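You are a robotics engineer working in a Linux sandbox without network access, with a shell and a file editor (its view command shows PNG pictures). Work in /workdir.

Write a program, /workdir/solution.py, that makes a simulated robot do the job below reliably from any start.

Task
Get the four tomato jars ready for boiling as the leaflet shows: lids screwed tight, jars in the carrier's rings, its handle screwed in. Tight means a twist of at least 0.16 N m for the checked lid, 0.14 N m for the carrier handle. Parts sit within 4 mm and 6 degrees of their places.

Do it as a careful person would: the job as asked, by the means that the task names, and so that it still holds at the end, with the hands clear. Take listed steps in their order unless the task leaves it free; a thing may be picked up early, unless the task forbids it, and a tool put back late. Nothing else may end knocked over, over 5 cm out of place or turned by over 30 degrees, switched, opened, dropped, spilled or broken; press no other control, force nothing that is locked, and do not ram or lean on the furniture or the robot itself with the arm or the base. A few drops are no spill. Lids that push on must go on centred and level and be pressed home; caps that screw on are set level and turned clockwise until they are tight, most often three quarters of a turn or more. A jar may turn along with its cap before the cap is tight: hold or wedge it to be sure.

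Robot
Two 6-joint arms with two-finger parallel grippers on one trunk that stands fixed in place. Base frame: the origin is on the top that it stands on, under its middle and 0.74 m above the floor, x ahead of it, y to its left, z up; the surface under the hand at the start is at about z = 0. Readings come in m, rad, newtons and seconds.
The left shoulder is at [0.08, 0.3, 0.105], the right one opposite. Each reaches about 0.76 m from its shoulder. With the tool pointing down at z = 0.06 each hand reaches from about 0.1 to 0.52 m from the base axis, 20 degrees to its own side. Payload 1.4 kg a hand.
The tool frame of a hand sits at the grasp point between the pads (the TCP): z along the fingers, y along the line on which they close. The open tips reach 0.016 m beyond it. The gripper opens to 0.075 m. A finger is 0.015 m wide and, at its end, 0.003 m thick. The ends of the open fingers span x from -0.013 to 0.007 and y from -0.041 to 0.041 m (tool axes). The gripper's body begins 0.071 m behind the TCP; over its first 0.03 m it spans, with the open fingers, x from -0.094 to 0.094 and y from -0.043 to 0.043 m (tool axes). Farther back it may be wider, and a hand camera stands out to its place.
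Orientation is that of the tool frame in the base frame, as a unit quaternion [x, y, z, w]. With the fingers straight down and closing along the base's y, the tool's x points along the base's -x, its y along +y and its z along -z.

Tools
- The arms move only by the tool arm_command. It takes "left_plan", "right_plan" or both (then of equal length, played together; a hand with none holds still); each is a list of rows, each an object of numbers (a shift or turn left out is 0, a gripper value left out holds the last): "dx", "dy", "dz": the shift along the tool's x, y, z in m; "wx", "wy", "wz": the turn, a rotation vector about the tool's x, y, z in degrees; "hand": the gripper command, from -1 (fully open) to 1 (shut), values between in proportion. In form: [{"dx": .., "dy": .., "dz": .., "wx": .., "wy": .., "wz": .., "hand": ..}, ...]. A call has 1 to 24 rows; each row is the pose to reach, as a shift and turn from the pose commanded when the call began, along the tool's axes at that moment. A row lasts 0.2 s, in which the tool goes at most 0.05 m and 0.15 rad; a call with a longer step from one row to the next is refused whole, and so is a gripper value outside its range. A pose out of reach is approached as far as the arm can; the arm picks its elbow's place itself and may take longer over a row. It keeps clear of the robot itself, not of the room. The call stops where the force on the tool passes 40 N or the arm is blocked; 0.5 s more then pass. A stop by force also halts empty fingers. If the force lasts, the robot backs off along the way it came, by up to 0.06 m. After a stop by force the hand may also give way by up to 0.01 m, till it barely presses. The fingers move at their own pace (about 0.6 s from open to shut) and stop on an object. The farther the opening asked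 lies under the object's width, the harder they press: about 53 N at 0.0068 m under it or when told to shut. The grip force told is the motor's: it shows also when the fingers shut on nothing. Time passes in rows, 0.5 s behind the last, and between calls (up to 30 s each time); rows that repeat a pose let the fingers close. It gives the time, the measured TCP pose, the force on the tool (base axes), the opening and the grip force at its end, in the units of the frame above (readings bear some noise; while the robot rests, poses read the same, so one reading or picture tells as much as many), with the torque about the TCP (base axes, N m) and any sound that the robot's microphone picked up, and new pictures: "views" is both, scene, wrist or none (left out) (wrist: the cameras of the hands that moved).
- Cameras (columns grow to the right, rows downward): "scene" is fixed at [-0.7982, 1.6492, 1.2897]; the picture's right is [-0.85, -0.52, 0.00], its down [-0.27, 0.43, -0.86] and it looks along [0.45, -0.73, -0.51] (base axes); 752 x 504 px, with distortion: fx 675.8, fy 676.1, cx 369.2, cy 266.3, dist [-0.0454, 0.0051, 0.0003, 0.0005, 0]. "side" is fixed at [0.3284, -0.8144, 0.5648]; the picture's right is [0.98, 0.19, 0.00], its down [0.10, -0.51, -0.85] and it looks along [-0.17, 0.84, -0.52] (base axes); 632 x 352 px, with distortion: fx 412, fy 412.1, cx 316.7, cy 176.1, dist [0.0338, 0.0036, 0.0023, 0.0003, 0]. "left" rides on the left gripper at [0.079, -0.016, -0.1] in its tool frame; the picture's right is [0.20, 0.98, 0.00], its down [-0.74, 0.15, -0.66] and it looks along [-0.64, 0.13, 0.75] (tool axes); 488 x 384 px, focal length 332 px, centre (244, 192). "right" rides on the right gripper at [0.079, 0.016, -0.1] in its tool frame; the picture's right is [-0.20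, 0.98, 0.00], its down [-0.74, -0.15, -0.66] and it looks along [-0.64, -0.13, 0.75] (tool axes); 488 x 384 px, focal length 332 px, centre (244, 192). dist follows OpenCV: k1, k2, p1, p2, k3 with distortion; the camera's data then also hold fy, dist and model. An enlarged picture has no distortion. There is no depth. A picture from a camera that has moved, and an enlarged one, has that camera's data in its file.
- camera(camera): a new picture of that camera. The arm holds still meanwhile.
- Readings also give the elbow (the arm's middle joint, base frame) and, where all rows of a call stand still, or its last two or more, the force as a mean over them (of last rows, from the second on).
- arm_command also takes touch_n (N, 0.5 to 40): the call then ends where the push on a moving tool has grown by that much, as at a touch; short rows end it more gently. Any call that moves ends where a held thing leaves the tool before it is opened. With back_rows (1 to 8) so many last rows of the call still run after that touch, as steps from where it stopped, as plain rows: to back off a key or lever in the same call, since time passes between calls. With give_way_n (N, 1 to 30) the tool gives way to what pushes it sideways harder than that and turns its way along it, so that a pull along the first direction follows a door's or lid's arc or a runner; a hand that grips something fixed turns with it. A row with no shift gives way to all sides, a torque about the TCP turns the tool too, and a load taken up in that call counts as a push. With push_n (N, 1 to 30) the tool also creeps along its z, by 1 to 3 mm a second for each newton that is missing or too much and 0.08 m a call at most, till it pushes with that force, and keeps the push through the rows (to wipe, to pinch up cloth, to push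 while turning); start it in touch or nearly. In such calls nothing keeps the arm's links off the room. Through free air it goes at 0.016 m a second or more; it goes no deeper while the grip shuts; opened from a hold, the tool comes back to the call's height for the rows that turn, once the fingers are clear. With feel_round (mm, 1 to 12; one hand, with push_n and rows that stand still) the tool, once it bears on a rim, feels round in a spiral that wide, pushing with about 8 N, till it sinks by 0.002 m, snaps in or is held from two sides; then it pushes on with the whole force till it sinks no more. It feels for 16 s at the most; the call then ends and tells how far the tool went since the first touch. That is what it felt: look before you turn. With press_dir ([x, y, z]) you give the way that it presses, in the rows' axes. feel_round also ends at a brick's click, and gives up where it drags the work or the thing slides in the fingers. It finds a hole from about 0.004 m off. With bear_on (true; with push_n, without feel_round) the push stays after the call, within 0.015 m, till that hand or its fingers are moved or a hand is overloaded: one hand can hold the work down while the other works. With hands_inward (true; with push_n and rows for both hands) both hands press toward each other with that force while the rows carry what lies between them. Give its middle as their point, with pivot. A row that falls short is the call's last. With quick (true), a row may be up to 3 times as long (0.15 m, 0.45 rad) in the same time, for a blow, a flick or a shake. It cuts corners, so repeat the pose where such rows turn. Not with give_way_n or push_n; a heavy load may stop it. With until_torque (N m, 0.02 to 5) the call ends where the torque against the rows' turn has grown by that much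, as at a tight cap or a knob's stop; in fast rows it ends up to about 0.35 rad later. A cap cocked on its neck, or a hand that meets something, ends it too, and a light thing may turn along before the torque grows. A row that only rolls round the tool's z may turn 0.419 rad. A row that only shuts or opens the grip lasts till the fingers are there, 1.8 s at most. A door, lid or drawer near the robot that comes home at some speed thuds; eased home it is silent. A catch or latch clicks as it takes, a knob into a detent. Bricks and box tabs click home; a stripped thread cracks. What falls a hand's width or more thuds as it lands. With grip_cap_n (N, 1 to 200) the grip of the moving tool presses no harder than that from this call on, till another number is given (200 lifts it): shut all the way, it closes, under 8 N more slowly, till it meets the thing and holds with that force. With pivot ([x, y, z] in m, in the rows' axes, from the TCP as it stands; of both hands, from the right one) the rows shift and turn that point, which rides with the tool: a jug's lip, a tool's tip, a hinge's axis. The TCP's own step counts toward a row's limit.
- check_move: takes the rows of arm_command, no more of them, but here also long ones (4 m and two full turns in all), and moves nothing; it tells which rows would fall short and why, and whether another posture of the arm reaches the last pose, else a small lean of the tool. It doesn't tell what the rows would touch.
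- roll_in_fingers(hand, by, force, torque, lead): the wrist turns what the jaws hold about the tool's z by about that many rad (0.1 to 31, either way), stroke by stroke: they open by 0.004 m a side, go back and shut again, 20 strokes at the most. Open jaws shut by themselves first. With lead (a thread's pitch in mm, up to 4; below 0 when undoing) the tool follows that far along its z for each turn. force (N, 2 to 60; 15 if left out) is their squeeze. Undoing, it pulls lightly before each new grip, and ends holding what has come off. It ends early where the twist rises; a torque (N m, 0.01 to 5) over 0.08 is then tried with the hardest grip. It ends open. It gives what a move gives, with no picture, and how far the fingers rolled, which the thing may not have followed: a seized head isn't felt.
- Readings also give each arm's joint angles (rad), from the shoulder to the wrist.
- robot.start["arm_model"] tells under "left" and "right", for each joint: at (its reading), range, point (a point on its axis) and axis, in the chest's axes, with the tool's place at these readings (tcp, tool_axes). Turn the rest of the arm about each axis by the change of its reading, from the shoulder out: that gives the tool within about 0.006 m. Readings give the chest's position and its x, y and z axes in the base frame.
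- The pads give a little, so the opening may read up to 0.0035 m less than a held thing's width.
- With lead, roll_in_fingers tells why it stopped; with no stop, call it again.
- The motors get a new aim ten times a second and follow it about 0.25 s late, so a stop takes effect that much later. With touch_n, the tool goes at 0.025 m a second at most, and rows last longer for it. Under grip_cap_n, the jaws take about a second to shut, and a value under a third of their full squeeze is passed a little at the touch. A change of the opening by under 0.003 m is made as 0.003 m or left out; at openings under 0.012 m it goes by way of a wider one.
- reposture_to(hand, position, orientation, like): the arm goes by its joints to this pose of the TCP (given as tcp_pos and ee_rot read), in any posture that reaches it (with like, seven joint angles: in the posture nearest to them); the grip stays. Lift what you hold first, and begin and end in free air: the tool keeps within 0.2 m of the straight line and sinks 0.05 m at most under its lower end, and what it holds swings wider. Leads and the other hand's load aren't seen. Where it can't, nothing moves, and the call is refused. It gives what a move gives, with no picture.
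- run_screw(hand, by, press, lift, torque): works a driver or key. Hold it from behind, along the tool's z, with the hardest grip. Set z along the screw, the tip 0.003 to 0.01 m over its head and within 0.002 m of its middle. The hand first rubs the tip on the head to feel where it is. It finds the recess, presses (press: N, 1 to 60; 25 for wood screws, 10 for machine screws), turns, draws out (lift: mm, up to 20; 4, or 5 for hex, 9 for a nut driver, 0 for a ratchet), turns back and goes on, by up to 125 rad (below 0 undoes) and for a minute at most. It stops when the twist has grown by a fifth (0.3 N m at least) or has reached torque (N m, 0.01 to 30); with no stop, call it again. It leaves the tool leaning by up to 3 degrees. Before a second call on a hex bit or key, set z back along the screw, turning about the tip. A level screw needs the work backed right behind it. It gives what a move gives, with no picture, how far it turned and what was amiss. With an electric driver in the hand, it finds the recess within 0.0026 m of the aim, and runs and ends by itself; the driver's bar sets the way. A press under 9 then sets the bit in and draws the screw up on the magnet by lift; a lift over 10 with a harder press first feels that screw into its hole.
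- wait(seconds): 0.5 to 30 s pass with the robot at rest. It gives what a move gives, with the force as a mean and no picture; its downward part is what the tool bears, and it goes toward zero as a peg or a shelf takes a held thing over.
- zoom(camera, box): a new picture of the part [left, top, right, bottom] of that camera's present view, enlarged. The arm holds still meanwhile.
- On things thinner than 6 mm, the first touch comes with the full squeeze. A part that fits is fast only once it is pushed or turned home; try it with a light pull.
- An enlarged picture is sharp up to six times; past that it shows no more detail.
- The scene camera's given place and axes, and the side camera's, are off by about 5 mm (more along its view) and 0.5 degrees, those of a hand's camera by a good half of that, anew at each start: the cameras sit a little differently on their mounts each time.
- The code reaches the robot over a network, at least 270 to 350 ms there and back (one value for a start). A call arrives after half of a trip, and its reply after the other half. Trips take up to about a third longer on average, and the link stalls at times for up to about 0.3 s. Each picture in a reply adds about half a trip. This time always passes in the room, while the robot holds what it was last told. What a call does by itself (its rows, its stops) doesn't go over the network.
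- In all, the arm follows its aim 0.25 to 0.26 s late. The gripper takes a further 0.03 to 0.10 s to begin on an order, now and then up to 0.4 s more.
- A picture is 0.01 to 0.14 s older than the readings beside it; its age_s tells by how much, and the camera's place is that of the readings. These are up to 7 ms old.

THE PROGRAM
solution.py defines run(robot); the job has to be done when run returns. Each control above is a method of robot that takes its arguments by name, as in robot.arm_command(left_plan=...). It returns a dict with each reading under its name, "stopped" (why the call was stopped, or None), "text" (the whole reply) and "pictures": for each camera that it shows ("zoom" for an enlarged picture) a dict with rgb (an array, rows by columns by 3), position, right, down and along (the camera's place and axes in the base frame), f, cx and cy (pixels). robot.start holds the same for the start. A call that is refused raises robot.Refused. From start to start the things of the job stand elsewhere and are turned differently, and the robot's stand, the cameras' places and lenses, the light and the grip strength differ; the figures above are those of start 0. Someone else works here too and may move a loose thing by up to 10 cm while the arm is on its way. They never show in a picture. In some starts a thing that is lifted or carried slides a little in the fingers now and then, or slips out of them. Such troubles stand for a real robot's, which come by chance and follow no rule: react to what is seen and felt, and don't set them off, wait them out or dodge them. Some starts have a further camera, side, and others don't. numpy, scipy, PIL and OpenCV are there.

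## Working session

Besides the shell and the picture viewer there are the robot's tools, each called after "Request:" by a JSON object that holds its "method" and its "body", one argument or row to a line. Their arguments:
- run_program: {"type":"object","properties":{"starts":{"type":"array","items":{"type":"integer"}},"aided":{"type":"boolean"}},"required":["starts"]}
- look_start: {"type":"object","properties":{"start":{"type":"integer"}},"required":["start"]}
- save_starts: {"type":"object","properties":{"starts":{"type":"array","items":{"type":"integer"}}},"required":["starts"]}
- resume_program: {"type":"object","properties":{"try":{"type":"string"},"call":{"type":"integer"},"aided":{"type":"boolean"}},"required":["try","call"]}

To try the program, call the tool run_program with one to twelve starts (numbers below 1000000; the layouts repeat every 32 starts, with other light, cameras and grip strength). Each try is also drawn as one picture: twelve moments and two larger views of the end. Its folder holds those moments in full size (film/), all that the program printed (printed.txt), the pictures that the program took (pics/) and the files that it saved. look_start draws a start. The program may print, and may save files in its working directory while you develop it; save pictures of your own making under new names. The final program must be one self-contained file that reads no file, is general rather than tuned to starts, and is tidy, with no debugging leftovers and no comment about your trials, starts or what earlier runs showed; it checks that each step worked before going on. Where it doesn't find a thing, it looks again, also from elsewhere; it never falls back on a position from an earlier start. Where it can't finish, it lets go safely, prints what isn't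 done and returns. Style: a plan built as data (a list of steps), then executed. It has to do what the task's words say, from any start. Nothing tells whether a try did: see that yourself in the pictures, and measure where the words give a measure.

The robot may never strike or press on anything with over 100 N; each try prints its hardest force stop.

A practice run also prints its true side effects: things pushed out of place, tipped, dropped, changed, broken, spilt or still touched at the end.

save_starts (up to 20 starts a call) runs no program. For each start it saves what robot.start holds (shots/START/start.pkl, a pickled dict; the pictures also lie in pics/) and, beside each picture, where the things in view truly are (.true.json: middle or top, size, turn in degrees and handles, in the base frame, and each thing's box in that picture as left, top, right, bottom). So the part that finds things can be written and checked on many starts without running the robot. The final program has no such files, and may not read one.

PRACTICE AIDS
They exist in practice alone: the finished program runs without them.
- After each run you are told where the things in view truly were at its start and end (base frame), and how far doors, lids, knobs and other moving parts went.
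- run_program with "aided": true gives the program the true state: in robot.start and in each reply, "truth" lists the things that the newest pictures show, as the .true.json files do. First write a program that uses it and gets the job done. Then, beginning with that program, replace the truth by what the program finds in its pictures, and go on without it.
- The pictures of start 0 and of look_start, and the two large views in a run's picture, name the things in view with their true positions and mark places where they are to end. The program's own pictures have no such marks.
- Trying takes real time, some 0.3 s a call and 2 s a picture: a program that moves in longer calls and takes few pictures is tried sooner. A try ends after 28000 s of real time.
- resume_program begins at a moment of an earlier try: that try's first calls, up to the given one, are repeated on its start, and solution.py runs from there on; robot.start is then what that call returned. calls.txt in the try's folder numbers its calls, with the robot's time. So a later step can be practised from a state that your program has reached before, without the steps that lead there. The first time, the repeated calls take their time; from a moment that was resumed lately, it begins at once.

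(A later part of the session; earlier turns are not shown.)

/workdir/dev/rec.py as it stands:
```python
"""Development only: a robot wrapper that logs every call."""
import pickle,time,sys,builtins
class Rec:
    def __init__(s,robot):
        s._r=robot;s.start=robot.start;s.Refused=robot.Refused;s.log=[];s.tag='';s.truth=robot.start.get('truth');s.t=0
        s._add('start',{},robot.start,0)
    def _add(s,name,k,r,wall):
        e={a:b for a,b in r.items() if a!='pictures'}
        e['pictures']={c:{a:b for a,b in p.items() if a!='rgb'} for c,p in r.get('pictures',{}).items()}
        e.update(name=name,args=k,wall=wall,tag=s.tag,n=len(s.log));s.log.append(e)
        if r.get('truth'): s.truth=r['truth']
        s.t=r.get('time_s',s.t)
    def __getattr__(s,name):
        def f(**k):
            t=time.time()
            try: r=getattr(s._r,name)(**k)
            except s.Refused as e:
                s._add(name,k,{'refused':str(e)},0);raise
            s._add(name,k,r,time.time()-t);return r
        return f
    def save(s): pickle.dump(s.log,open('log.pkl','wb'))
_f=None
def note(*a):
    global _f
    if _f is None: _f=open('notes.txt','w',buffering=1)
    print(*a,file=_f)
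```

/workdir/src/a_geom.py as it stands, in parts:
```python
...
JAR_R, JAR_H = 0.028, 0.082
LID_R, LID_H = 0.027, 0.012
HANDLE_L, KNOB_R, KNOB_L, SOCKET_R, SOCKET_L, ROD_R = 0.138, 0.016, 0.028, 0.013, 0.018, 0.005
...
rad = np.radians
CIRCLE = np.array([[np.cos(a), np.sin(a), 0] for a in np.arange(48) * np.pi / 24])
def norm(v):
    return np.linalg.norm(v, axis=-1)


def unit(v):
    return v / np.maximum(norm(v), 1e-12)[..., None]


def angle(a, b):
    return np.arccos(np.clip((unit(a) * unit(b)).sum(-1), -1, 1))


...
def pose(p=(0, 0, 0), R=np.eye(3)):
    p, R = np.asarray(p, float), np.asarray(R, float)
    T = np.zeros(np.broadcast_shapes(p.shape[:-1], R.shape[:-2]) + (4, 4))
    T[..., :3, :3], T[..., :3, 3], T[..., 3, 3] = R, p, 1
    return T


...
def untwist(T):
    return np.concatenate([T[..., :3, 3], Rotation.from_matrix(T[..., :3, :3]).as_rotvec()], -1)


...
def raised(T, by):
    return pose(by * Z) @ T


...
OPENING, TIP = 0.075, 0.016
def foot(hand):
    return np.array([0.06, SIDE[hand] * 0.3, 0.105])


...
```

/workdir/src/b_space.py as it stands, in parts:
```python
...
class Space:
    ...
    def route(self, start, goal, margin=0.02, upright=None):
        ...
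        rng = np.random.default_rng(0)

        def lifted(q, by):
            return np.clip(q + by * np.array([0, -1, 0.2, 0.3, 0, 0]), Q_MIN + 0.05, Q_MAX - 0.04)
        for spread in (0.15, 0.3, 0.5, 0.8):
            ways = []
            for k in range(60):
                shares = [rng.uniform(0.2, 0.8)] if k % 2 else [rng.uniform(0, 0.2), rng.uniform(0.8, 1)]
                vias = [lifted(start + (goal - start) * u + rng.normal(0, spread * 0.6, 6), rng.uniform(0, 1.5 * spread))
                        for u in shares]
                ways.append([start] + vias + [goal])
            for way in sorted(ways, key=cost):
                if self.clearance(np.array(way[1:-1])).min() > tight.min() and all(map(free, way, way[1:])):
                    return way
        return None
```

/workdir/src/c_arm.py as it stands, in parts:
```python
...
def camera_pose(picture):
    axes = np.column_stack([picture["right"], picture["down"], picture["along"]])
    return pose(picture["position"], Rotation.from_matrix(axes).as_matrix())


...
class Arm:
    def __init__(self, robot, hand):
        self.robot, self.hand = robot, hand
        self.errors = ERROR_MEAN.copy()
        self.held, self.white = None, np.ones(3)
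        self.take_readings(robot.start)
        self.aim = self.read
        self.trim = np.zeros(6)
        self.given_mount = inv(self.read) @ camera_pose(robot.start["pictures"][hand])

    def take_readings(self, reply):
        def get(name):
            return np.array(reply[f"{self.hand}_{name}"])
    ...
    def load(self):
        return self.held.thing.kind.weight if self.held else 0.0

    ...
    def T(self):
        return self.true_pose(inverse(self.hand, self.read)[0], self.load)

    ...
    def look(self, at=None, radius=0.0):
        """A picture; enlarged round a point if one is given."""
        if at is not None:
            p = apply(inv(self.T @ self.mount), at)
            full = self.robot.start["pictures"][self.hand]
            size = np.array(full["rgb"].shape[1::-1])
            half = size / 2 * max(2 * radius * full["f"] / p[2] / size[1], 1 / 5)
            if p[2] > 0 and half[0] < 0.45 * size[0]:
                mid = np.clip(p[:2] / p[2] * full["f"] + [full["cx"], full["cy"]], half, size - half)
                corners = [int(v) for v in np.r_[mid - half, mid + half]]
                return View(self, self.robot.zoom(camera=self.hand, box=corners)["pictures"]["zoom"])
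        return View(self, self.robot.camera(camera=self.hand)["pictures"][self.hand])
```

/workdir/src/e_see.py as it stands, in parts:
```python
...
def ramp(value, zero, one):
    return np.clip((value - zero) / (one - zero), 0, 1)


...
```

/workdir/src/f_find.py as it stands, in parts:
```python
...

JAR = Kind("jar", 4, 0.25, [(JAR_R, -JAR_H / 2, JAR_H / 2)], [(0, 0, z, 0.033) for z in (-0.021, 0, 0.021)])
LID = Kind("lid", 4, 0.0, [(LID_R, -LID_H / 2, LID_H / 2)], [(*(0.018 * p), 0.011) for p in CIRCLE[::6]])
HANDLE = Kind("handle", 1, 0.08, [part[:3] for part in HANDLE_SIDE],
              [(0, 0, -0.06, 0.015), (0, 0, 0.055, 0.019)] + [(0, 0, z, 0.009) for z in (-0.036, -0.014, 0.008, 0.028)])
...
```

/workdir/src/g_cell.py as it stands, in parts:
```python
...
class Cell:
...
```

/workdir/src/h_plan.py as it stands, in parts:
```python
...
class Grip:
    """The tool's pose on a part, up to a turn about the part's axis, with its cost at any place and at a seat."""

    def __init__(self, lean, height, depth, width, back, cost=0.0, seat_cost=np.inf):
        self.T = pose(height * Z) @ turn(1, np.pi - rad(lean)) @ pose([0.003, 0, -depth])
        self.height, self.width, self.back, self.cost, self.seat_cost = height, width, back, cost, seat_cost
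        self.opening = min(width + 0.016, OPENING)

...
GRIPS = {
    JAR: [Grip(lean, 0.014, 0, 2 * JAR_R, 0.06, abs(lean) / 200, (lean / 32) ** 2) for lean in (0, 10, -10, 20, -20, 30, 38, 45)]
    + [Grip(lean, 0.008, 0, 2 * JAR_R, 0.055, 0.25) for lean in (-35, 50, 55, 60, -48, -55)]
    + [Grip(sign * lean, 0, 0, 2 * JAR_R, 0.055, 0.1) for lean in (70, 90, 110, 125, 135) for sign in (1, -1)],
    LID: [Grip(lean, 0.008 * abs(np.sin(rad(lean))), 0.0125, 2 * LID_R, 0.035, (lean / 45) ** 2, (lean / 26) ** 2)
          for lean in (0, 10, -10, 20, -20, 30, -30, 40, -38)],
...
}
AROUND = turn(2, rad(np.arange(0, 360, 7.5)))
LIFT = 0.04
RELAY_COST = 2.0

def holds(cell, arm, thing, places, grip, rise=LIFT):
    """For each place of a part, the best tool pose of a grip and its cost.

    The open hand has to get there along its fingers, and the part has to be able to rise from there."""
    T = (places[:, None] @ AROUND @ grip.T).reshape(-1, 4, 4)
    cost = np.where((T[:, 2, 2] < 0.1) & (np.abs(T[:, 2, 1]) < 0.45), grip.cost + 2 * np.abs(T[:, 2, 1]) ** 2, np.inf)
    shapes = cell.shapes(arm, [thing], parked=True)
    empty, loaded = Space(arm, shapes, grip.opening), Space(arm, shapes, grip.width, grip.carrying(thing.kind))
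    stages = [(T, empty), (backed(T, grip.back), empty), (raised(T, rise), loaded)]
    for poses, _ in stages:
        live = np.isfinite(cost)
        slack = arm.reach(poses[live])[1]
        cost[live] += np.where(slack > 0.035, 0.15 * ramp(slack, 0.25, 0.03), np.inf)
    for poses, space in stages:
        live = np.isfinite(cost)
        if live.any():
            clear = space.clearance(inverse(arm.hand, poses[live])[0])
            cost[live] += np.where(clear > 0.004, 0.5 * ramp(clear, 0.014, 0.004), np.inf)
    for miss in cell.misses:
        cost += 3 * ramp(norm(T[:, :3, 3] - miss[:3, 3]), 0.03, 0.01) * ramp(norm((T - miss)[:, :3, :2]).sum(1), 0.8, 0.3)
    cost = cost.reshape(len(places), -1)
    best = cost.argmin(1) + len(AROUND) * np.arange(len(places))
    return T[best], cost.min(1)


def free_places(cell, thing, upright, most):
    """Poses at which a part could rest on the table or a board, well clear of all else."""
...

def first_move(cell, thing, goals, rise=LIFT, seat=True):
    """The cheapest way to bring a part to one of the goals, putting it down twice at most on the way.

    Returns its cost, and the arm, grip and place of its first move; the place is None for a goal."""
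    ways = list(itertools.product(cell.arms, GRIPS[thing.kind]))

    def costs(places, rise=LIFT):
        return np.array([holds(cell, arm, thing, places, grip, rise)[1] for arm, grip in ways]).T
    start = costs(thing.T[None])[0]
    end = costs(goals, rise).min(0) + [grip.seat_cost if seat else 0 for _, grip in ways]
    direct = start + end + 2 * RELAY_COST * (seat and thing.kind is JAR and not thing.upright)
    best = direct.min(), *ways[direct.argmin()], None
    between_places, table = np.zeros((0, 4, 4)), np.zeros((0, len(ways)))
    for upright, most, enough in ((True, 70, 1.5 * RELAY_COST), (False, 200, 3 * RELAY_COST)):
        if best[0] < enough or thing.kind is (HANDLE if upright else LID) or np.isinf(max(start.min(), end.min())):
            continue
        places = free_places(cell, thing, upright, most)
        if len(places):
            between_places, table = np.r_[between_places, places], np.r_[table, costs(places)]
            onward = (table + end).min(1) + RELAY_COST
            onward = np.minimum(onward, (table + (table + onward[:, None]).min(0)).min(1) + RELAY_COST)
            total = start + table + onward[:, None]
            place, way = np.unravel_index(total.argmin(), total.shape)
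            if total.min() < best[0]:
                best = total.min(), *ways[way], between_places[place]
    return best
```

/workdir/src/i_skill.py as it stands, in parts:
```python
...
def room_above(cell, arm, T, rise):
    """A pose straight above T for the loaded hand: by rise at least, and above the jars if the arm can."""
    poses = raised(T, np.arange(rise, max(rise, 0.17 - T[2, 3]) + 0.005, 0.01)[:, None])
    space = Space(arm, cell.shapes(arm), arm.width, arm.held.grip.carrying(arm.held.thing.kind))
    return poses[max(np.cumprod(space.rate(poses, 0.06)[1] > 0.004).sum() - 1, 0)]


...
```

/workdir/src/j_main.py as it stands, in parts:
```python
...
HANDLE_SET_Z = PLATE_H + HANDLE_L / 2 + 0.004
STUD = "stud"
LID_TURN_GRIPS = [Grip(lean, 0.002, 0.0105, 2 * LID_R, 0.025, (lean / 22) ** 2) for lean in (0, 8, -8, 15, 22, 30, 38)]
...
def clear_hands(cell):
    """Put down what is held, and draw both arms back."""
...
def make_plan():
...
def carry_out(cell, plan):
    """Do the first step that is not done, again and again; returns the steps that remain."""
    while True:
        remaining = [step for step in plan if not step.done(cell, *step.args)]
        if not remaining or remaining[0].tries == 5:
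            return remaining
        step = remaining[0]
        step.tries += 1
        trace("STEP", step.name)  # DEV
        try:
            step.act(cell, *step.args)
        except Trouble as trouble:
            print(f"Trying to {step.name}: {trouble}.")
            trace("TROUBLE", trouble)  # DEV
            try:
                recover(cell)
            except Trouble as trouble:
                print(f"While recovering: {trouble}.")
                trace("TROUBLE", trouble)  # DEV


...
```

```bash
cd /workdir/src && python3 - <<'E'
def sub(f,a,b,n=1):
    s=open(f).read();assert s.count(a)>=1,(f,a);open(f,'w').write(s.replace(a,b,n))
sub('f_find.py','''[(0, 0, z, 0.033) for z in (-0.021, 0, 0.021)])''','''
           [(0, 0, z, 0.029) for z in (-0.013, 0.013)] + [(*(0.018 * p + z * Z), 0.012) for p in CIRCLE[::8] for z in (-0.031, 0.031)])''')
sub('f_find.py','JAR_H / 2)], \n','JAR_H / 2)],\n')
sub('h_plan.py','seat_cost=np.inf):','seat_cost=np.inf, play=0.016):')
sub('h_plan.py','min(width + 0.016, OPENING)','width + play')
sub('h_plan.py','''AROUND =''','''CRAMPED_GRIPS = {
    JAR: [Grip(lean, 0.018, 0, 2 * JAR_R, 0.06, 0.8, (lean / 32) ** 2, 0.009) for lean in range(-30, 50, 10)]
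    + [Grip(sign * lean, height, depth, 2 * JAR_R, 0.05, 0.6 + 20 * abs(height), play=0.01) for sign in (1, -1)
       for lean in (50, 60, 75, 90, 105, 120, 130) for height in (-0.02, -0.01, 0, 0.01, 0.017) for depth in (0, 0.008)],
    LID: [Grip(lean, 0.008 * abs(np.sin(rad(lean))), 0.0135, 2 * LID_R, 0.03, 0.8 + (lean / 45) ** 2, (lean / 26) ** 2, 0.008)
          for lean in range(-40, 45, 5)],
    HANDLE: [Grip(sign * lean, height, 0.01, 2 * ROD_R, 0.04, 0.6, play=0.012)
             for sign in (1, -1) for lean in (50, 70, 90, 110, 130) for height in (-0.025, -0.005, 0.025)],
}
AROUND =''')
sub('h_plan.py','''def holds(''','''def lifted(T, by):
    """Poses higher by this much; close to an arm's foot, whose shoulder overhangs, also farther from it."""
    away = (T[..., :3, 3] - np.where(T[..., 1:2, 3] > 0, foot("left"), foot("right"))) * [1, 1, 0]
    return pose(by * Z + np.minimum(by, LIFT) * ramp(norm(away), 0.15, 0.12)[..., None] * unit(away)) @ T


def holds(''')
sub('h_plan.py','(raised(T, rise), loaded)','(lifted(T, rise), loaded)')
sub('b_space.py','def lifted(q, by):','def drawn_up(q, by):')
sub('b_space.py','vias = [lifted(','vias = [drawn_up(')
sub('i_skill.py','poses = raised(T, np.arange','poses = lifted(T, np.arange')
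sub('i_skill.py','A pose straight above T','A pose above T')
s=open('h_plan.py').read()
a=s.index('def first_move')
s=s[:a]+'''def first_move(cell, thing, goals, rise=LIFT, seat=True):
    """The cheapest way to bring a part to one of the goals, putting it down twice at most on the way.

    Returns its cost, and the arm, grip and place of its first move; the place is None for a goal."""
    def costs(ways, places, rise=LIFT):
        return np.array([holds(cell, arm, thing, places, grip, rise)[1] for arm, grip in ways]).T
    ways = list(itertools.product(cell.arms, GRIPS[thing.kind]))
    start = costs(ways, thing.T[None])[0]
    if start.min() > 0.7:
        more = list(itertools.product(cell.arms, CRAMPED_GRIPS[thing.kind]))
        cramped = costs(more, thing.T[None])[0]
        keep = [k for k in np.argsort(cramped)[:10] if np.isfinite(cramped[k])]
        ways, start = ways + [more[k] for k in keep], np.r_[start, cramped[keep]]
    end = costs(ways, goals, rise).min(0) + [grip.seat_cost if seat else 0 for _, grip in ways]
    direct = start + end + 2 * RELAY_COST * (seat and thing.kind is JAR and not thing.upright)
    best = direct.min(), *ways[direct.argmin()], None
    places, table = np.zeros((0, 4, 4)), np.zeros((0, len(ways)))
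    useful = [k for k in range(len(ways)) if np.isfinite(min(start[k], end[k]))]
    for upright, most, enough in ((True, 60, 1.4 * RELAY_COST), (False, 150, 2.4 * RELAY_COST)):
        if best[0] < enough or thing.kind is (HANDLE if upright else LID) or np.isinf(max(start.min(), end.min())):
            continue
        more = free_places(cell, thing, upright, most)
        if not len(more):
            continue
        part = np.full((len(more), len(ways)), np.inf)
        tried = range(len(ways)) if thing.kind is JAR and not thing.upright else useful
        part[:, tried] = costs([ways[k] for k in tried], more)
        places, table = np.r_[places, more], np.r_[table, part]
        onward = (table + end).min(1) + RELAY_COST
        onward = np.minimum(onward, (table + (table + onward[:, None]).min(0)).min(1) + RELAY_COST)
        total = start + table + onward[:, None]
        place, way = np.unravel_index(total.argmin(), total.shape)
        if total.min() < best[0]:
            best = total.min(), *ways[way], places[place]
    return best
'''
open('h_plan.py','w').write(s)
E
cd ../dev; (python3 p1.py "[2,6,31]" 0 > /tmp/p1a.txt 2>&1 &  python3 p1.py "[29,27]" 0 > /tmp/p1b.txt 2>&1; wait); cat /tmp/p1a.txt /tmp/p1b.txt | cut -c1-200
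```

```text
2 r-35^r0 l10 l0 l-120_l55^r10 | r10/r8:124 r20(1.7)/l8:124 r0/l8:124 r-10/r8:124 | r108_r90/l20:124 43s
6 r110_l-48^r0 l0 l0 l-120_l50^r0 | r0/l8:124 r0/l0:124 r-10/l0:124 r20/r8:124 | r90/l10:112 63s
31 l-60^r-10 l0 l0 l0 | r-10/r15:124 l-10/l8:124 r0/l8:124 r-10/l0:124 | r90/l20:118 27s
29 l0 l60^l0 l60^l0 l-50^l0 | l0/l0:124 r0/l0:124 r20(1.6)/l0:124 r-10/l0:124 | r90_r90/l10:124 85s
27 l0 l0 l0 l90_l50^l0 | l0/l0:124 l-10/l0:124 l0/l0:124 r20(1.7)/l0:124 | l108_r90/l10:124 24s
```

```bash
cd /workdir && ls runs/013_start0/pics | head -8; head -c 600 runs/013_start0/calls.txt; df -h /workdir | tail -1; du -sh runs; cd src && python3 - <<'E'
def sub(f,a,b,n=1):
    s=open(f).read();assert s.count(a)>=1,(f,a);open(f,'w').write(s.replace(a,b,n))
sub('c_arm.py','''        self.given_mount = inv(self.read) @ camera_pose(robot.start["pictures"][hand])
''','''        self.lens = robot.start["pictures"][hand]
        self.given_mount = inv(self.read) @ camera_pose(self.lens)
''')
sub('c_arm.py','''            full = self.robot.start["pictures"][self.hand]
''','''            full = self.lens
''')
E
cat > ../dev/devrun.py <<'E'
"""Development only: runs the job with logs, and can go on from a saved step."""
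import os,sys,pickle,time,traceback,glob,io
import g_cell,h_plan,i_skill,j_main
from j_main import *
from rec import *
np.set_printoptions(precision=1,suppress=True,linewidth=250)
G={}
NAMES={'JAR':JAR,'LID':LID,'HANDLE':HANDLE}
class P(pickle.Pickler):
    def persistent_id(s,o):
        if isinstance(o,Rec): return 'robot'
        if isinstance(o,Kind): return o.name.upper()
        if isinstance(o,Sighting): return 'none'
class U(pickle.Unpickler):
    def persistent_load(s,k): return G.get('robot') if k=='robot' else NAMES.get(k)
def true_of(t):
    r=G['robot'];c=[x for x in (r.truth or []) if x['name'].split()[-1]==t.kind.name]
    if not c: return ''
    x=min(c,key=lambda x:norm(t.at-x['centre']));return f" err{(t.at-x['centre'])*1e3} tt{x['tilt']} ty{x['yaw']:.0f}"
def fmt(w,prev):
    if isinstance(w,Thing): return f"{w.kind.name}{(w.at*1e3).round().astype(int)} t{np.degrees(angle(w.T[:3,2],Z)):.0f} h{np.degrees(np.arctan2(w.T[1,2],w.T[0,2])):.0f}"+true_of(w)
    if isinstance(w,Arm): return f"{w.hand[0]}{w.T[:3,3]*1e3} F{w.force} M{w.torque[2]:.2f} w{w.width*1e3:.1f} g{w.grip_force:.0f}"
    if isinstance(w,np.ndarray) and w.shape==(4,4) and isinstance(prev,Arm): return f"off{(prev.T-w)[:3,3]*1e3} {np.degrees(norm(untwist(inv(w)@prev.T)[3:])):.1f}deg"
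    if isinstance(w,str) and '\n' in w: return ' | '.join(l for l in w.split('\n') if not l.startswith(('left_','right_','time_s','chest','truth','right joints','left joints')))[:400]
    if isinstance(w,tuple): return ' '.join(str(np.round(np.asarray(x)*1e3).astype(int)) for x in w)
    return str(w)
def trace(*words):
    r=G['robot'];n=G['base']+len(r.log)-1
    note(f"{r.t:6.1f} c{n} v{len(G['views'])}",*[fmt(w,p) for w,p in zip(words,(None,)+words)])
    if words[0] in('STEP','MARK'):
        with open(f'state_{r.t:.1f}.pkl','wb') as f: P(f).dump((G['cell'],n))
        save()
def save():
    G['robot'].save();pickle.dump(G['views'],open('views.pkl','wb'))
for m in (g_cell,h_plan,i_skill,j_main): m.trace=trace
_view=Cell.view
def view(s,arm,*a):
    v=_view(s,arm,*a);G['views'].append(dict(hand=arm.hand,q=v.q,f=v.f,centre=v.centre,width=v.width,load=v.load,T=v.T,tool=v.tool,white=arm.white,n=len(G['robot'].log)-1,truth=G['robot'].truth,free=cv2.imencode('.png',v.free)[1],jpg=cv2.imencode('.jpg',v.rgb,[1,97,cv2.IMWRITE_JPEG_SAMPLING_FACTOR,cv2.IMWRITE_JPEG_SAMPLING_FACTOR_444])[1]));return v
Cell.view=view
def begin(robot):
    r=G['robot']=Rec(robot);G['views']=[];G['base']=0
    if robot.start.get('time_s',1)==0: cell=Cell(r)
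    else:
        no=os.getcwd().split('start')[-1];f=sorted(glob.glob(f"/workdir/runs/*_start{no}/state_{robot.start['time_s']:.1f}.pkl"))[-1]
        cell,G['base']=U(open(f,'rb')).load()
    G['cell']=cell;return cell
def runner(job):
    def run(robot):
        cell=begin(robot)
        try: job(cell)
        except Exception: print(traceback.format_exc()[-600:]);note(traceback.format_exc())
        save();print('t %.0f cpu %.0f'%(G['robot'].t,time.process_time()))
    return run
@runner
def run(cell):
    remaining=carry_out(cell,make_plan());trace('MARK');clear_hands(cell)
    print("Not done from: "+remaining[0].name if remaining else "All done.")
E
cat > ../solution.py <<'E'
import sys
sys.path[:0]=['/workdir/src','/workdir/dev']
from devrun import run
E
sed -i 's/remaining\[0\].tries == 5/remaining[0].tries == TRIES/; s/^STUD = "stud"/STUD = "stud"\nTRIES = 2/' j_main.py; cd ..; python3 -c "import solution"
```

```text
000_left.json
000_left.png
000_right.json
000_right.png
000_scene.json
000_scene.png
000_side.json
000_side.png
1 1.7 s arm_command
2 4.5 s arm_command
3 6.5 s arm_command
4 9.3 s arm_command
5 14.8 s arm_command
6 15.1 s camera
7 17.6 s arm_command
8 18.0 s camera
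9 19.9 s arm_command
10 20.2 s camera
11 22.4 s arm_command
12 22.7 s camera
13 24.8 s arm_command
14 25.1 s camera
15 28.1 s arm_command
16 28.4 s camera
17 30.5 s arm_command
18 30.9 s camera
19 33.2 s arm_command
20 33.5 s camera
21 36.1 s arm_command
22 36.4 s camera
23 39.9 s arm_command
24 45.4 s arm_command
25 45.7 s camera
26 48.3 s arm_command
27 48.6 s camera
28 50.6 s arm_command
29 50.9 s camera
30 53.0 s arm_command
31 53.4 s cam/dev/vda        252G  2.4G   79G   3% /
789M	runs
```

Request:
{"method": "run_program", "body": {
  "starts": [15,22,8,14],
  "aided": true
}}

```text
start 15: the program ran to its end; ended at 1373 s after 612 calls; force stops 1, the hardest at 40 N; side effects: none; picture: runs/014_start15/film.png
truly, at the start (base frame, m): jar carrier middle [0.285, 0.069, 0.016], turned 99.0 degrees; tomato jar middle [0.221, 0.398, 0.051], turned 19.0 degrees; tomato jar middle [0.275, 0.229, 0.051], turned 128.0 degrees; tomato jar middle [0.219, 0.307, 0.051], turned -3.0 degrees; tomato jar middle [0.419, 0.262, 0.051], turned 124.0 degrees; checked lid middle [0.306, -0.192, 0.016], turned -81.0 degrees; checked lid middle [0.231, -0.184, 0.016], turned 176.0 degrees; checked lid middle [0.42, -0.101, 0.016], turned 12.0 degrees; checked lid middle [0.444, -0.243, 0.016], turned 9.0 degrees; carrier handle middle [0.368, -0.229, 0.019], turned -146.0 degrees; jar board middle [0.3, 0.327, 0.005], turned -83.0 degrees; lid board middle [0.346, -0.162, 0.011], turned -93.0 degrees; trivet base middle [0.575, 0.417, 0.011], turned -90.0 degrees; preserves leaflet middle [0.595, 0.077, 0.133], turned -90.0 degrees
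truly, at the end (base frame, m): jar carrier middle [0.285, 0.07, 0.016], turned 98.0 degrees; tomato jar middle [0.239, 0.104, 0.05], turned -109.0 degrees; tomato jar middle [0.329, 0.034, 0.05], turned 55.0 degrees; tomato jar middle [0.32, 0.116, 0.05], turned 102.0 degrees; tomato jar middle [0.253, 0.025, 0.05], turned -126.0 degrees; checked lid middle [0.306, -0.192, 0.016], turned -81.0 degrees; checked lid middle [0.253, 0.025, 0.087], turned 122.0 degrees; checked lid middle [0.329, 0.034, 0.087], turned -157.0 degrees; checked lid middle [0.444, -0.243, 0.016], turned 9.0 degrees; carrier handle middle [0.368, -0.229, 0.019], turned -146.0 degrees; jar board middle [0.3, 0.327, 0.005], turned -83.0 degrees; lid board middle [0.346, -0.162, 0.011], turned -93.0 degrees
Trying to screw lid 2 tight: the lid turns on and on.
Trying to screw lid 2 tight: the lid turns on and on.
Not done from: screw lid 2 tight
t 1373 cpu 31

start 22: the program ran to its end; ended at 360 s after 178 calls; force stops 0; side effects: none; picture: runs/014_start22/film.png
truly, at the start (base frame, m): jar carrier middle [0.262, 0.027, 0.016], turned 15.0 degrees; tomato jar middle [0.297, 0.333, 0.051], turned 129.0 degrees; tomato jar middle [0.208, 0.373, 0.051], turned -175.0 degrees; tomato jar middle [0.422, 0.324, 0.051], turned 0.0 degrees; tomato jar middle [0.382, 0.208, 0.051], turned -36.0 degrees; checked lid middle [0.404, -0.326, 0.016], turned 176.0 degrees; checked lid middle [0.221, -0.253, 0.016], turned -116.0 degrees; checked lid middle [0.195, -0.168, 0.016], turned -2.0 degrees; checked lid middle [0.415, -0.169, 0.016], turned -13.0 degrees; carrier handle middle [0.382, -0.259, 0.024], turned 1.0 degrees; jar board middle [0.335, 0.277, 0.005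], turned -90.0 degrees; lid board middle [0.311, -0.243, 0.011], turned -90.0 degrees; trivet base middle [0.575, 0.367, 0.011], turned -90.0 degrees; preserves leaflet middle [0.59, 0.01, 0.133], turned -91.0 degrees
truly, at the end (base frame, m): jar carrier middle [0.262, 0.027, 0.016], turned 15.0 degrees; tomato jar middle [0.297, 0.333, 0.051], turned 129.0 degrees; tomato jar middle [0.208, 0.373, 0.051], turned -175.0 degrees; tomato jar middle [0.422, 0.324, 0.051], turned 0.0 degrees; tomato jar middle [0.382, 0.208, 0.051], turned -36.0 degrees; checked lid middle [0.404, -0.326, 0.016], turned 176.0 degrees; checked lid middle [0.221, -0.253, 0.016], turned -116.0 degrees; checked lid middle [0.195, -0.168, 0.016], turned -2.0 degrees; checked lid middle [0.415, -0.169, 0.016], turned -13.0 degrees; carrier handle middle [0.382, -0.259, 0.024], turned 1.0 degrees; jar board middle [0.335, 0.277, 0.005], turned -90.0 degrees; lid board middle [0.311, -0.243, 0.011], turned -90.0 degrees
Trying to find the carrier and the parts: found no place from which to see the jar.
Trying to find the carrier and the parts: found no place from which to see the jar.
Not done from: find the carrier and the parts
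t 360 cpu 21

start 8: the program ran to its end; ended at 393 s after 202 calls; force stops 0; side effects: none; picture: runs/014_start8/film.png
truly, at the start (base frame, m): jar carrier middle [0.328, 0.134, 0.016], turned -86.0 degrees; tomato jar middle [0.252, 0.469, 0.051], turned -118.0 degrees; tomato jar middle [0.206, 0.357, 0.051], turned 138.0 degrees; tomato jar middle [0.384, 0.386, 0.051], turned 58.0 degrees; tomato jar middle [0.351, 0.288, 0.051], turned -145.0 degrees; checked lid middle [0.363, -0.22, 0.015], turned -111.0 degrees; checked lid middle [0.151, -0.105, 0.006], turned -136.0 degrees; checked lid middle [0.426, -0.023, 0.016], turned 87.0 degrees; checked lid middle [0.46, -0.186, 0.016], turned 101.0 degrees; carrier handle middle [0.334, -0.01, 0.024], turned 79.0 degrees; jar board middle [0.3, 0.363, 0.005], turned -97.0 degrees; lid board middle [0.346, -0.116, 0.011], turned -86.0 degrees; preserves leaflet middle [0.595, 0.127, 0.133], turned -90.0 degrees; trivet base middle [0.575, 0.467, 0.011], turned -90.0 degrees
truly, at the end (base frame, m): jar carrier middle [0.328, 0.134, 0.016], turned -86.0 degrees; tomato jar middle [0.281, 0.322, 0.038], turned -83.0 degrees; tomato jar middle [0.363, 0.177, 0.05], turned -177.0 degrees; tomato jar middle [0.289, 0.092, 0.05], turned -1.0 degrees; tomato jar middle [0.371, 0.096, 0.05], turned -176.0 degrees; checked lid middle [0.363, -0.22, 0.015], turned -111.0 degrees; checked lid middle [0.151, -0.105, 0.006], turned -136.0 degrees; checked lid middle [0.426, -0.023, 0.016], turned 87.0 degrees; checked lid middle [0.46, -0.186, 0.016], turned 101.0 degrees; carrier handle middle [0.328, -0.009, 0.024], turned 161.0 degrees; lid board middle [0.346, -0.116, 0.011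], turned -86.0 degrees; jar board middle [0.3, 0.363, 0.005], turned -97.0 degrees; preserves leaflet middle [0.595, 0.127, 0.133], turned -90.0 degrees
Trying to stand jar 4 in its ring: the jar has shifted in the fingers.
While recovering: the jar has shifted in the fingers.
Trying to stand jar 4 in its ring: the jar is no longer where it was.
While recovering: the jar has shifted in the fingers.
^
                                        if thing.kind is not (HANDLE if upright else LID)]))
                                        ^^^^^^^^^^^^^^^^^^^^^^^^^^^^^^^^^^^^^^^^^^^^^^^^^^^^
  File "/workdir/src/i_skill.py", line 117, in put_down
    T = bring_over(cell, arm, places, LIFT, 0.012)
  File "/workdir/src/i_skill.py", line 88, in bring_over
    look_in_hand(cell, arm, base)
    ~~~~~~~~~~~~^^^^^^^^^^^^^^^^^
  File "/workdir/src/i_skill.py", line 70, in look_in_hand
    raise Trouble(f"the {thing.kind.name} has shifted in the fingers")
c_arm.Trouble: the jar has shifted in the fingers

t 392 cpu 19

start 14: the program ran to its end; ended at 416 s after 195 calls; force stops 0; side effects: none; picture: runs/014_start14/film.png
truly, at the start (base frame, m): jar carrier middle [0.335, 0.026, 0.016], turned -90.0 degrees; tomato jar middle [0.255, 0.371, 0.051], turned 6.0 degrees; tomato jar middle [0.26, 0.255, 0.051], turned 37.0 degrees; tomato jar middle [0.388, 0.234, 0.051], turned 113.0 degrees; tomato jar middle [0.252, 0.137, 0.028], turned 152.0 degrees; checked lid middle [0.454, -0.325, 0.014], turned 104.0 degrees; checked lid middle [0.264, -0.225, 0.016], turned 173.0 degrees; checked lid middle [0.418, -0.127, 0.016], turned 25.0 degrees; checked lid middle [0.354, -0.221, 0.016], turned 130.0 degrees; carrier handle middle [0.374, -0.325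, 0.02], turned -76.0 degrees; jar board middle [0.327, 0.281, 0.005], turned -90.0 degrees; lid board middle [0.348, -0.224, 0.011], turned -88.0 degrees; trivet base middle [0.575, 0.367, 0.011], turned -90.0 degrees; preserves leaflet middle [0.595, 0.027, 0.133], turned -90.0 degrees; stave board middle [0.215, 0.317, -0.252], turned -90.0 degrees
truly, at the end (base frame, m): jar carrier middle [0.335, 0.026, 0.016], turned -90.0 degrees; tomato jar middle [0.255, 0.371, 0.051], turned 6.0 degrees; tomato jar middle [0.294, -0.013, 0.05], turned -105.0 degrees; tomato jar middle [0.376, -0.015, 0.05], turned 61.0 degrees; tomato jar middle [0.058, 0.129, 0.028], turned 64.0 degrees; checked lid middle [0.454, -0.325, 0.014], turned 104.0 degrees; checked lid middle [0.264, -0.225, 0.016], turned 173.0 degrees; checked lid middle [0.418, -0.127, 0.016], turned 25.0 degrees; checked lid middle [0.354, -0.221, 0.016], turned 130.0 degrees; carrier handle middle [0.374, -0.325, 0.02], turned -76.0 degrees; lid board middle [0.348, -0.224, 0.011], turned -88.0 degrees; preserves leaflet middle [0.595, 0.027, 0.133], turned -90.0 degrees; jar board middle [0.327, 0.281, 0.005], turned -90.0 degrees
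Trying to stand jar 1 in its ring: the jar has shifted in the fingers.
While recovering: the jar has shifted in the fingers.
Trying to stand jar 3 in its ring: the jar is no longer where it was.
While recovering: the jar has shifted in the fingers.
Trying to stand jar 3 in its ring: the jar is no longer where it was.
While recovering: found no free way for the right arm.
is not (HANDLE if upright else LID)]))
                                        ^^^^^^^^^^^^^^^^^^^^^^^^^^^^^^^^^^^^^^^^^^^^^^^^^^^^
  File "/workdir/src/i_skill.py", line 117, in put_down
    T = bring_over(cell, arm, places, LIFT, 0.012)
  File "/workdir/src/i_skill.py", line 87, in bring_over
    cell.go(arm, inverse(arm.hand, room_above(cell, arm, T, rise))[0])
    ~~~~~~~^^^^^^^^^^^^^^^^^^^^^^^^^^^^^^^^^^^^^^^^^^^^^^^^^^^^^^^^^^^
  File "/workdir/src/g_cell.py", line 75, in go
    raise Trouble(f"found no free way for the {arm.hand} arm")
c_arm.Trouble: found no free way for the right arm

t 415 cpu 43
```

```bash
cd /workdir && grep -v "inspect\|found" runs/014_start15/notes.txt | cut -c1-170 | head -75
```

```text
   0.0 c0 v0 STEP find the carrier and the parts
 194.5 c96 v42 STEP stand jar 1 in its ring
 204.7 c102 v45 plan jar[276 228  53] t0 h-8 err[ 0.8 -1.4  2.1] tt0 ty128 0.11 left 0 None
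 209.8 c104 v46 last look jar[275 229  52] t0 h-9 err[ 0.3 -0.4  1.2] tt0 ty128
 215.8 c107 v46 at grip l[272.  229.2  65.6] F[0.4 0.7 1.7] M-0.01 w72.0 g0 off[-0.4 -0.1 -0.6] 0.3deg
 217.6 c108 v46 closed l[271.9 228.5  65.5] F[-2.2  1.5  1.6] M-0.04 w54.7 g52
 224.6 c111 v47 in hand jar[330  34 129] t1 h65 err[ 0.5 -0.8  0.2] tt1 ty-7 [-1.1  0.  -0.   0.  -0.5  0. ]
 231.4 c116 v47 hover l[333.2  35.5  92.6] F[ 1.   0.8 -3.4] M-0.03 w54.7 g52 off[ 0.2 -0.   0.3] 0.2deg
 235.4 c118 v47 down l[333.9  36.7  63.5] F[-3.4  2.1 -1.3] M0.03 w54.7 g52 off[0.9 1.2 0.1] 0.4deg
 244.0 c124 v49 confirm jar[330  34  51] t0 h121 err[ 0.5 -0.2  0.7] tt0 ty-7 True [-0.8 -0.7  0.7]
 244.0 c124 v49 STEP stand jar 2 in its ring
 250.7 c128 v51 plan jar[419 262  53] t0 h-129 err[0.1 0.1 1.5] tt0 ty124 0.09 left 0 None
 253.7 c130 v52 last look jar[420 263  51] t1 h-151 err[1.2 1.1 0.1] tt0 ty124
 258.8 c132 v52 at grip l[421.2 265.7  64.6] F[ 0.4 -0.6  2.1] M0.03 w71.8 g0 off[ 0.  -0.1 -0.5] 0.1deg
 260.6 c133 v52 closed l[421.  265.2  64.2] F[-3.1  0.4  0.9] M-0.03 w54.5 g52
 265.6 c136 v53 in hand jar[251  23 139] t1 h30 err[3.1 0.2 0.6] tt1 ty72 [-1.   0.   0.5  0.  -0.5  0. ]
 272.7 c141 v53 hover l[252.3  22.2  92.2] F[ 2.4 -3.4 -1.2] M0.01 w54.5 g52 off[-0.4 -0.6  0.6] 0.1deg
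 276.7 c143 v53 down l[251.7  23.5  63.1] F[-1.9  2.6 -0.8] M0.05 w54.5 g52 off[-1.   0.7  0.5] 0.3deg
 285.2 c149 v55 confirm jar[249  23  50] t0 h130 err[ 0.  -0.4  0.5] tt0 ty72 True [-2.5  0.1  0.5]
 285.2 c149 v55 STEP stand jar 3 in its ring
 297.0 c154 v57 plan jar[219 306  52] t0 h-101 err[-0.1 -1.   1.3] tt0 ty-3 0.09 left 0 None
 302.2 c156 v58 last look jar[220 307  52] t0 h-128 err[ 0.5 -0.2  0.7] tt0 ty-3
 308.2 c159 v58 at grip l[217.3 308.2  65.4] F[-0.4 -0.4  1.2] M-0.01 w71.5 g0 off[ 0.4 -0.  -0.3] 0.2deg
 310.0 c160 v58 closed l[217.5 308.6  65.2] F[-2.9 -0.7  0.5] M0.01 w55.2 g52
 316.2 c163 v59 in hand jar[320 116 140] t1 h-125 err[-0.5 -2.3 -0.1] tt1 ty102 [-1.1  0.   1.3  0.  -0.5  0. ]
 322.1 c167 v59 hover l[319.1 112.3  91. ] F[ 3.3 -1.9 -1.7] M-0.04 w55.2 g51 off[ 0.3 -0.5 -0.2] 0.2deg
 325.9 c169 v59 down l[318.5 111.9  62.6] F[-2.9  2.   0.8] M-0.02 w55.2 g52 off[-0.3 -0.8  0.4] 0.3deg
 335.3 c175 v61 confirm jar[319 114  51] t0 h-154 err[ 0.4 -0.7  0.7] tt0 ty103 True [0.2 0.2 0.7]
 335.3 c175 v61 STEP stand jar 4 in its ring
 345.5 c179 v63 plan jar[221 399  52] t0 h-104 err[-0.1  0.5  0.6] tt0 ty19 0.53 left 0 None
 350.9 c181 v64 last look jar[221 398  52] t1 h-115 err[-0.   0.5  1.3] tt0 ty19
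 359.2 c186 v64 at grip l[217.6 396.9  65.6] F[ 0.3 -0.6  1.4] M0.01 w72.0 g0 off[-0.7  0.  -0.6] 0.4deg
 361.1 c187 v64 closed l[217.6 397.1  65.6] F[-0.5 -1.1 -0.5] M0.00 w54.5 g52
 367.9 c190 v65 in hand jar[238 103 149] t1 h49 err[1.3 0.4 0.7] tt1 ty-108 [-0.   0.  -0.2  0.  -0.3  0. ]
 374.9 c195 v65 hover l[239.6 105.8  93. ] F[ 2.8 -4.  -1.7] M-0.04 w54.5 g52 off[-0.4  0.3  0.3] 0.4deg
 378.8 c197 v65 down l[239.6 106.6  63.9] F[-2.8  2.7  0. ] M0.02 w54.5 g52 off[-0.4  1.1  0.3] 0.4deg
 388.5 c203 v67 confirm jar[239 102  51] t0 h151 err[-0.3 -0.5  0.6] tt0 ty-108 True [-0.8  0.3  0.6]
 388.5 c203 v67 STEP set lid 1 on its jar
 400.5 c208 v69 plan lid[ 421 -102   16] t1 h-1 err[ 0.9 -1.2 -0.2] tt0 ty12 1.27 right 2 None
 409.7 c211 v70 last look lid[ 420 -101   15] t1 h31 err[ 0.5 -0.3 -0.6] tt0 ty12
 416.9 c216 v70 at grip r[ 421.7 -102.5   28. ] F[ 0.2  1.2 -0.6] M0.01 w69.9 g0 off[ 0.4 -0.7 -1.6] 0.0deg
 418.7 c217 v70 closed r[ 422.3 -101.5   29.3] F[1.2 0.3 0.9] M0.03 w52.4 g52
 423.1 c220 v71 in hand lid[332  32 131] t2 h-9 err[ 1.1 -0.8 -2. ] tt1 ty41 [-0.9  0.  -1.2  0.  -2.1  0. ]
 428.4 c224 v71 hover r[330.3  34.2 119.5] F[-2.4 -4.1 -1.8] M-0.03 w52.4 g52 off[-0.1  0.4  0.3] 0.1deg
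 433.2 c227 v71 down r[330.9  32.1 104.7] F[0.9 1.8 1.7] M-0.01 w52.4 g52 off[ 0.4 -1.6 -1.5] 0.9deg
 441.4 c233 v73 confirm lid[330  34  89] t2 h111 err[ 1.  -0.2 -1.6] tt0 ty41 True [-0.5  0.  -1.6]
 441.4 c233 v73 STEP screw lid 1 tight
 441.4 c233 v73 strokes left 0 124
 456.4 c238 v73 closed l[327.3  33.2  98.9] F[-2.3  3.1 -0.6] M0.00 w52.2 g52
 463.8 c240 v73 stroke l[330.3  36.8  95.9] F[ 1.9 -4.5 14.2] M0.07 w52.2 g52 123 None
 474.3 c246 v73 closed l[327.2  33.1  98.8] F[ 2.7 -2.7  1.7] M-0.01 w52.4 g52
 482.6 c248 v73 stroke l[327.7  38.7  88.4] F[ 2.5 -4.2 33.5] M0.13 w52.4 g52 123 None
 490.8 c252 v73 closed l[327.4  32.7  99.5] F[ 0.8 -1.  -0.6] M-0.05 w52.2 g52
 495.5 c254 v73 stroke l[324.9  32.9  95.7] F[ 4.2 -1.3 15.5] M-0.04 w52.0 g52 17 stopped in row 4 (left hand): the torque grew by the amount 
 501.5 c258 v73 closed l[328.2  32.1 100.1] F[-5.2  3.8 -0.4] M0.06 w52.4 g52
 506.6 c260 v73 stroke l[324.8  33.7  96.5] F[ 4.  -0.2 16.6] M-0.07 w52.7 g52 21 stopped in row 5 (left hand): the torque grew by the amount 
 511.3 c263 v73 closed l[328.3  32.6  99.7] F[-2.5  1.9 -0.1] M-0.02 w52.2 g52
 520.4 c265 v73 stroke l[328.6  40.   84.2] F[-1.8 -2.  29.4] M0.19 w52.0 g50 123 None
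 529.7 c270 v73 closed l[328.6  32.3  99.4] F[-3.6  3.  -0.1] M0.02 w52.2 g52
 533.7 c272 v73 stroke l[324.2  31.7  96.3] F[ 2.   0.  13.4] M-0.06 w52.4 g52 11 stopped in row 3 (left hand): the torque grew by the amount 
 541.9 c278 v73 closed l[326.9  32.4  99.8] F[ 4.3 -2.5  2. ] M-0.01 w52.4 g52
 551.4 c280 v73 stroke l[328.9  41.4  86.4] F[ 0.5 -2.8 30.2] M0.17 w52.7 g52 122 None
 560.2 c284 v73 closed l[328.3  32.5  99.6] F[ 0.9 -0.4 -0.4] M0.02 w52.4 g52
 564.7 c286 v73 stroke l[322.9  32.5  96.5] F[ 4.9 -1.8 16.8] M-0.12 w52.7 g52 16 stopped in row 4 (left hand): the torque grew by the amount 
 571.4 c291 v73 closed l[327.5  32.8  99.9] F[-5.5  3.8 -0.3] M0.00 w52.2 g52
 575.5 c293 v73 stroke l[326.2  32.5  96.3] F[ 3.5 -0.8 15.2] M-0.07 w52.2 g52 11 stopped in row 3 (left hand): the torque grew by the amount 
 579.6 c296 v73 STEP set lid 2 on its jar
 590.8 c301 v75 plan lid[ 230 -184   15] t0 h5 err[-1.4 -0.3 -0.8] tt0 ty176 1.04 right 1 None
 595.9 c303 v76 last look lid[ 231 -184   16] t1 h-5 err[-0.3 -0.3  0.2] tt0 ty176
 603.1 c308 v76 at grip r[ 226.2 -184.9   29.7] F[ 1.4  0.  -0.5] M0.03 w69.9 g0 off[0.4 0.1 0.2] 0.1deg
 604.9 c309 v76 closed r[ 226.3 -183.7   29.4] F[2.5 1.5 0.1] M0.02 w52.0 g52
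 610.5 c312 v77 in hand lid[249  24 148] t0 h156 err[ 1.2 -0.2 -1.3] tt1 ty-132 [ 1.5  0.  -1.4  0.  -0.4  0. ]
 610.5 c312 v77 base jar[249  23  50] t0 h-175 err[ 0.3 -0.1 -0. ] tt0 ty72
 617.3 c317 v77 hover r[246.   16.3 117.4] F[-1.7 -2.6 -2.5] M0.08 w52.0 g52 off[-0.4 -1.5 -1.2] 0.4deg
 620.2 c319 v77 down r[244.3  15.3 110.9] F[-3.2 -5.3 -1. ] M0.02 w52.0 g52 off[-2.  -2.6  5.3] 0.5deg
```

```bash
cd /workdir && grep "stroke\|STEP\|TROU" runs/014_start15/notes.txt | tail -42 | cut -c1-150 | awk 'NR<14'; echo; head -24 runs/014_start22/notes.txt | cut -c1-150
```

```text
 463.8 c240 v73 stroke l[330.3  36.8  95.9] F[ 1.9 -4.5 14.2] M0.07 w52.2 g52 123 None
 482.6 c248 v73 stroke l[327.7  38.7  88.4] F[ 2.5 -4.2 33.5] M0.13 w52.4 g52 123 None
 495.5 c254 v73 stroke l[324.9  32.9  95.7] F[ 4.2 -1.3 15.5] M-0.04 w52.0 g52 17 stopped in row 4 (left hand): the torque grew by the amount 
 506.6 c260 v73 stroke l[324.8  33.7  96.5] F[ 4.  -0.2 16.6] M-0.07 w52.7 g52 21 stopped in row 5 (left hand): the torque grew by the amount 
 520.4 c265 v73 stroke l[328.6  40.   84.2] F[-1.8 -2.  29.4] M0.19 w52.0 g50 123 None
 533.7 c272 v73 stroke l[324.2  31.7  96.3] F[ 2.   0.  13.4] M-0.06 w52.4 g52 11 stopped in row 3 (left hand): the torque grew by the amount 
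 551.4 c280 v73 stroke l[328.9  41.4  86.4] F[ 0.5 -2.8 30.2] M0.17 w52.7 g52 122 None
 564.7 c286 v73 stroke l[322.9  32.5  96.5] F[ 4.9 -1.8 16.8] M-0.12 w52.7 g52 16 stopped in row 4 (left hand): the torque grew by the amount 
 575.5 c293 v73 stroke l[326.2  32.5  96.3] F[ 3.5 -0.8 15.2] M-0.07 w52.2 g52 11 stopped in row 3 (left hand): the torque grew by the amount 
 579.6 c296 v73 STEP set lid 2 on its jar
 646.1 c326 v79 STEP screw lid 2 tight
 646.1 c326 v79 strokes left 0 124
 670.5 c336 v79 stroke l[254.6  24.4  97. ] F[-3.9  3.2 10.5] M0.10 w52.2 g51 123 None

   0.0 c0 v0 STEP find the carrier and the parts
 162.5 c85 v38 found lid[ 417 -169   15] t1 h151 err[ 1.9  0.4 -1.4] tt0 ty-13 0.91
 162.5 c85 v38 found jar[383 209  51] t0 h-163 err[0.5 1.4 0.4] tt0 ty-36 0.9
 162.5 c85 v38 found lid[ 405 -326   13] t1 h106 err[ 1.4  0.1 -3.2] tt0 ty176 0.88
 162.5 c85 v38 found jar[423 326  50] t0 h-165 err[ 1.1  2.3 -0.6] tt0 ty0 0.88
 162.5 c85 v38 found lid[ 222 -252   14] t1 h-89 err[ 1.   0.9 -2. ] tt0 ty-116 0.87
 162.5 c85 v38 found lid[ 196 -167   14] t0 h66 err[ 0.7  1.  -1.8] tt0 ty-2 0.74
 162.5 c85 v38 found handle[ 383 -258   21] t89 h-179 err[ 0.6  1.2 -2.5] tt88 ty1 0.61
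 162.5 c85 v38 TROUBLE found no place from which to see the jar
 176.3 c87 v38 STEP find the carrier and the parts
 331.4 c168 v76 found jar[383 209  52] t0 h-168 err[0.7 1.4 0.8] tt0 ty-36 0.9
 331.4 c168 v76 found lid[ 405 -327   12] t1 h110 err[ 1.4 -0.7 -3.7] tt0 ty176 0.87
 331.4 c168 v76 found lid[ 417 -169   13] t1 h118 err[ 1.8 -0.1 -2.5] tt0 ty-13 0.81
 331.4 c168 v76 found lid[ 196 -167   14] t1 h71 err[ 0.5  1.  -1.6] tt0 ty-2 0.77
 331.4 c168 v76 found jar[298 333  54] t0 h-101 err[0.7 0.4 3.3] tt0 ty129 0.57
 343.3 c172 v78 inspect jar[423 327  53] t0 h158 err[0.6 2.7 1.9] tt0 ty0 2 2 0.73
 343.3 c172 v78 found jar[423 327  53] t0 h158 err[0.6 2.7 1.9] tt0 ty0 0.53
 356.3 c177 v80 inspect handle[ 383 -259   21] t92 h-180 err[ 1.3 -0.4 -3. ] tt88 ty1 2 2 0.33
 356.3 c177 v80 found handle[ 383 -259   21] t92 h-180 err[ 1.3 -0.4 -3. ] tt88 ty1 0.44
 356.3 c177 v80 TROUBLE found no place from which to see the jar
 359.8 c178 v80 MARK
```

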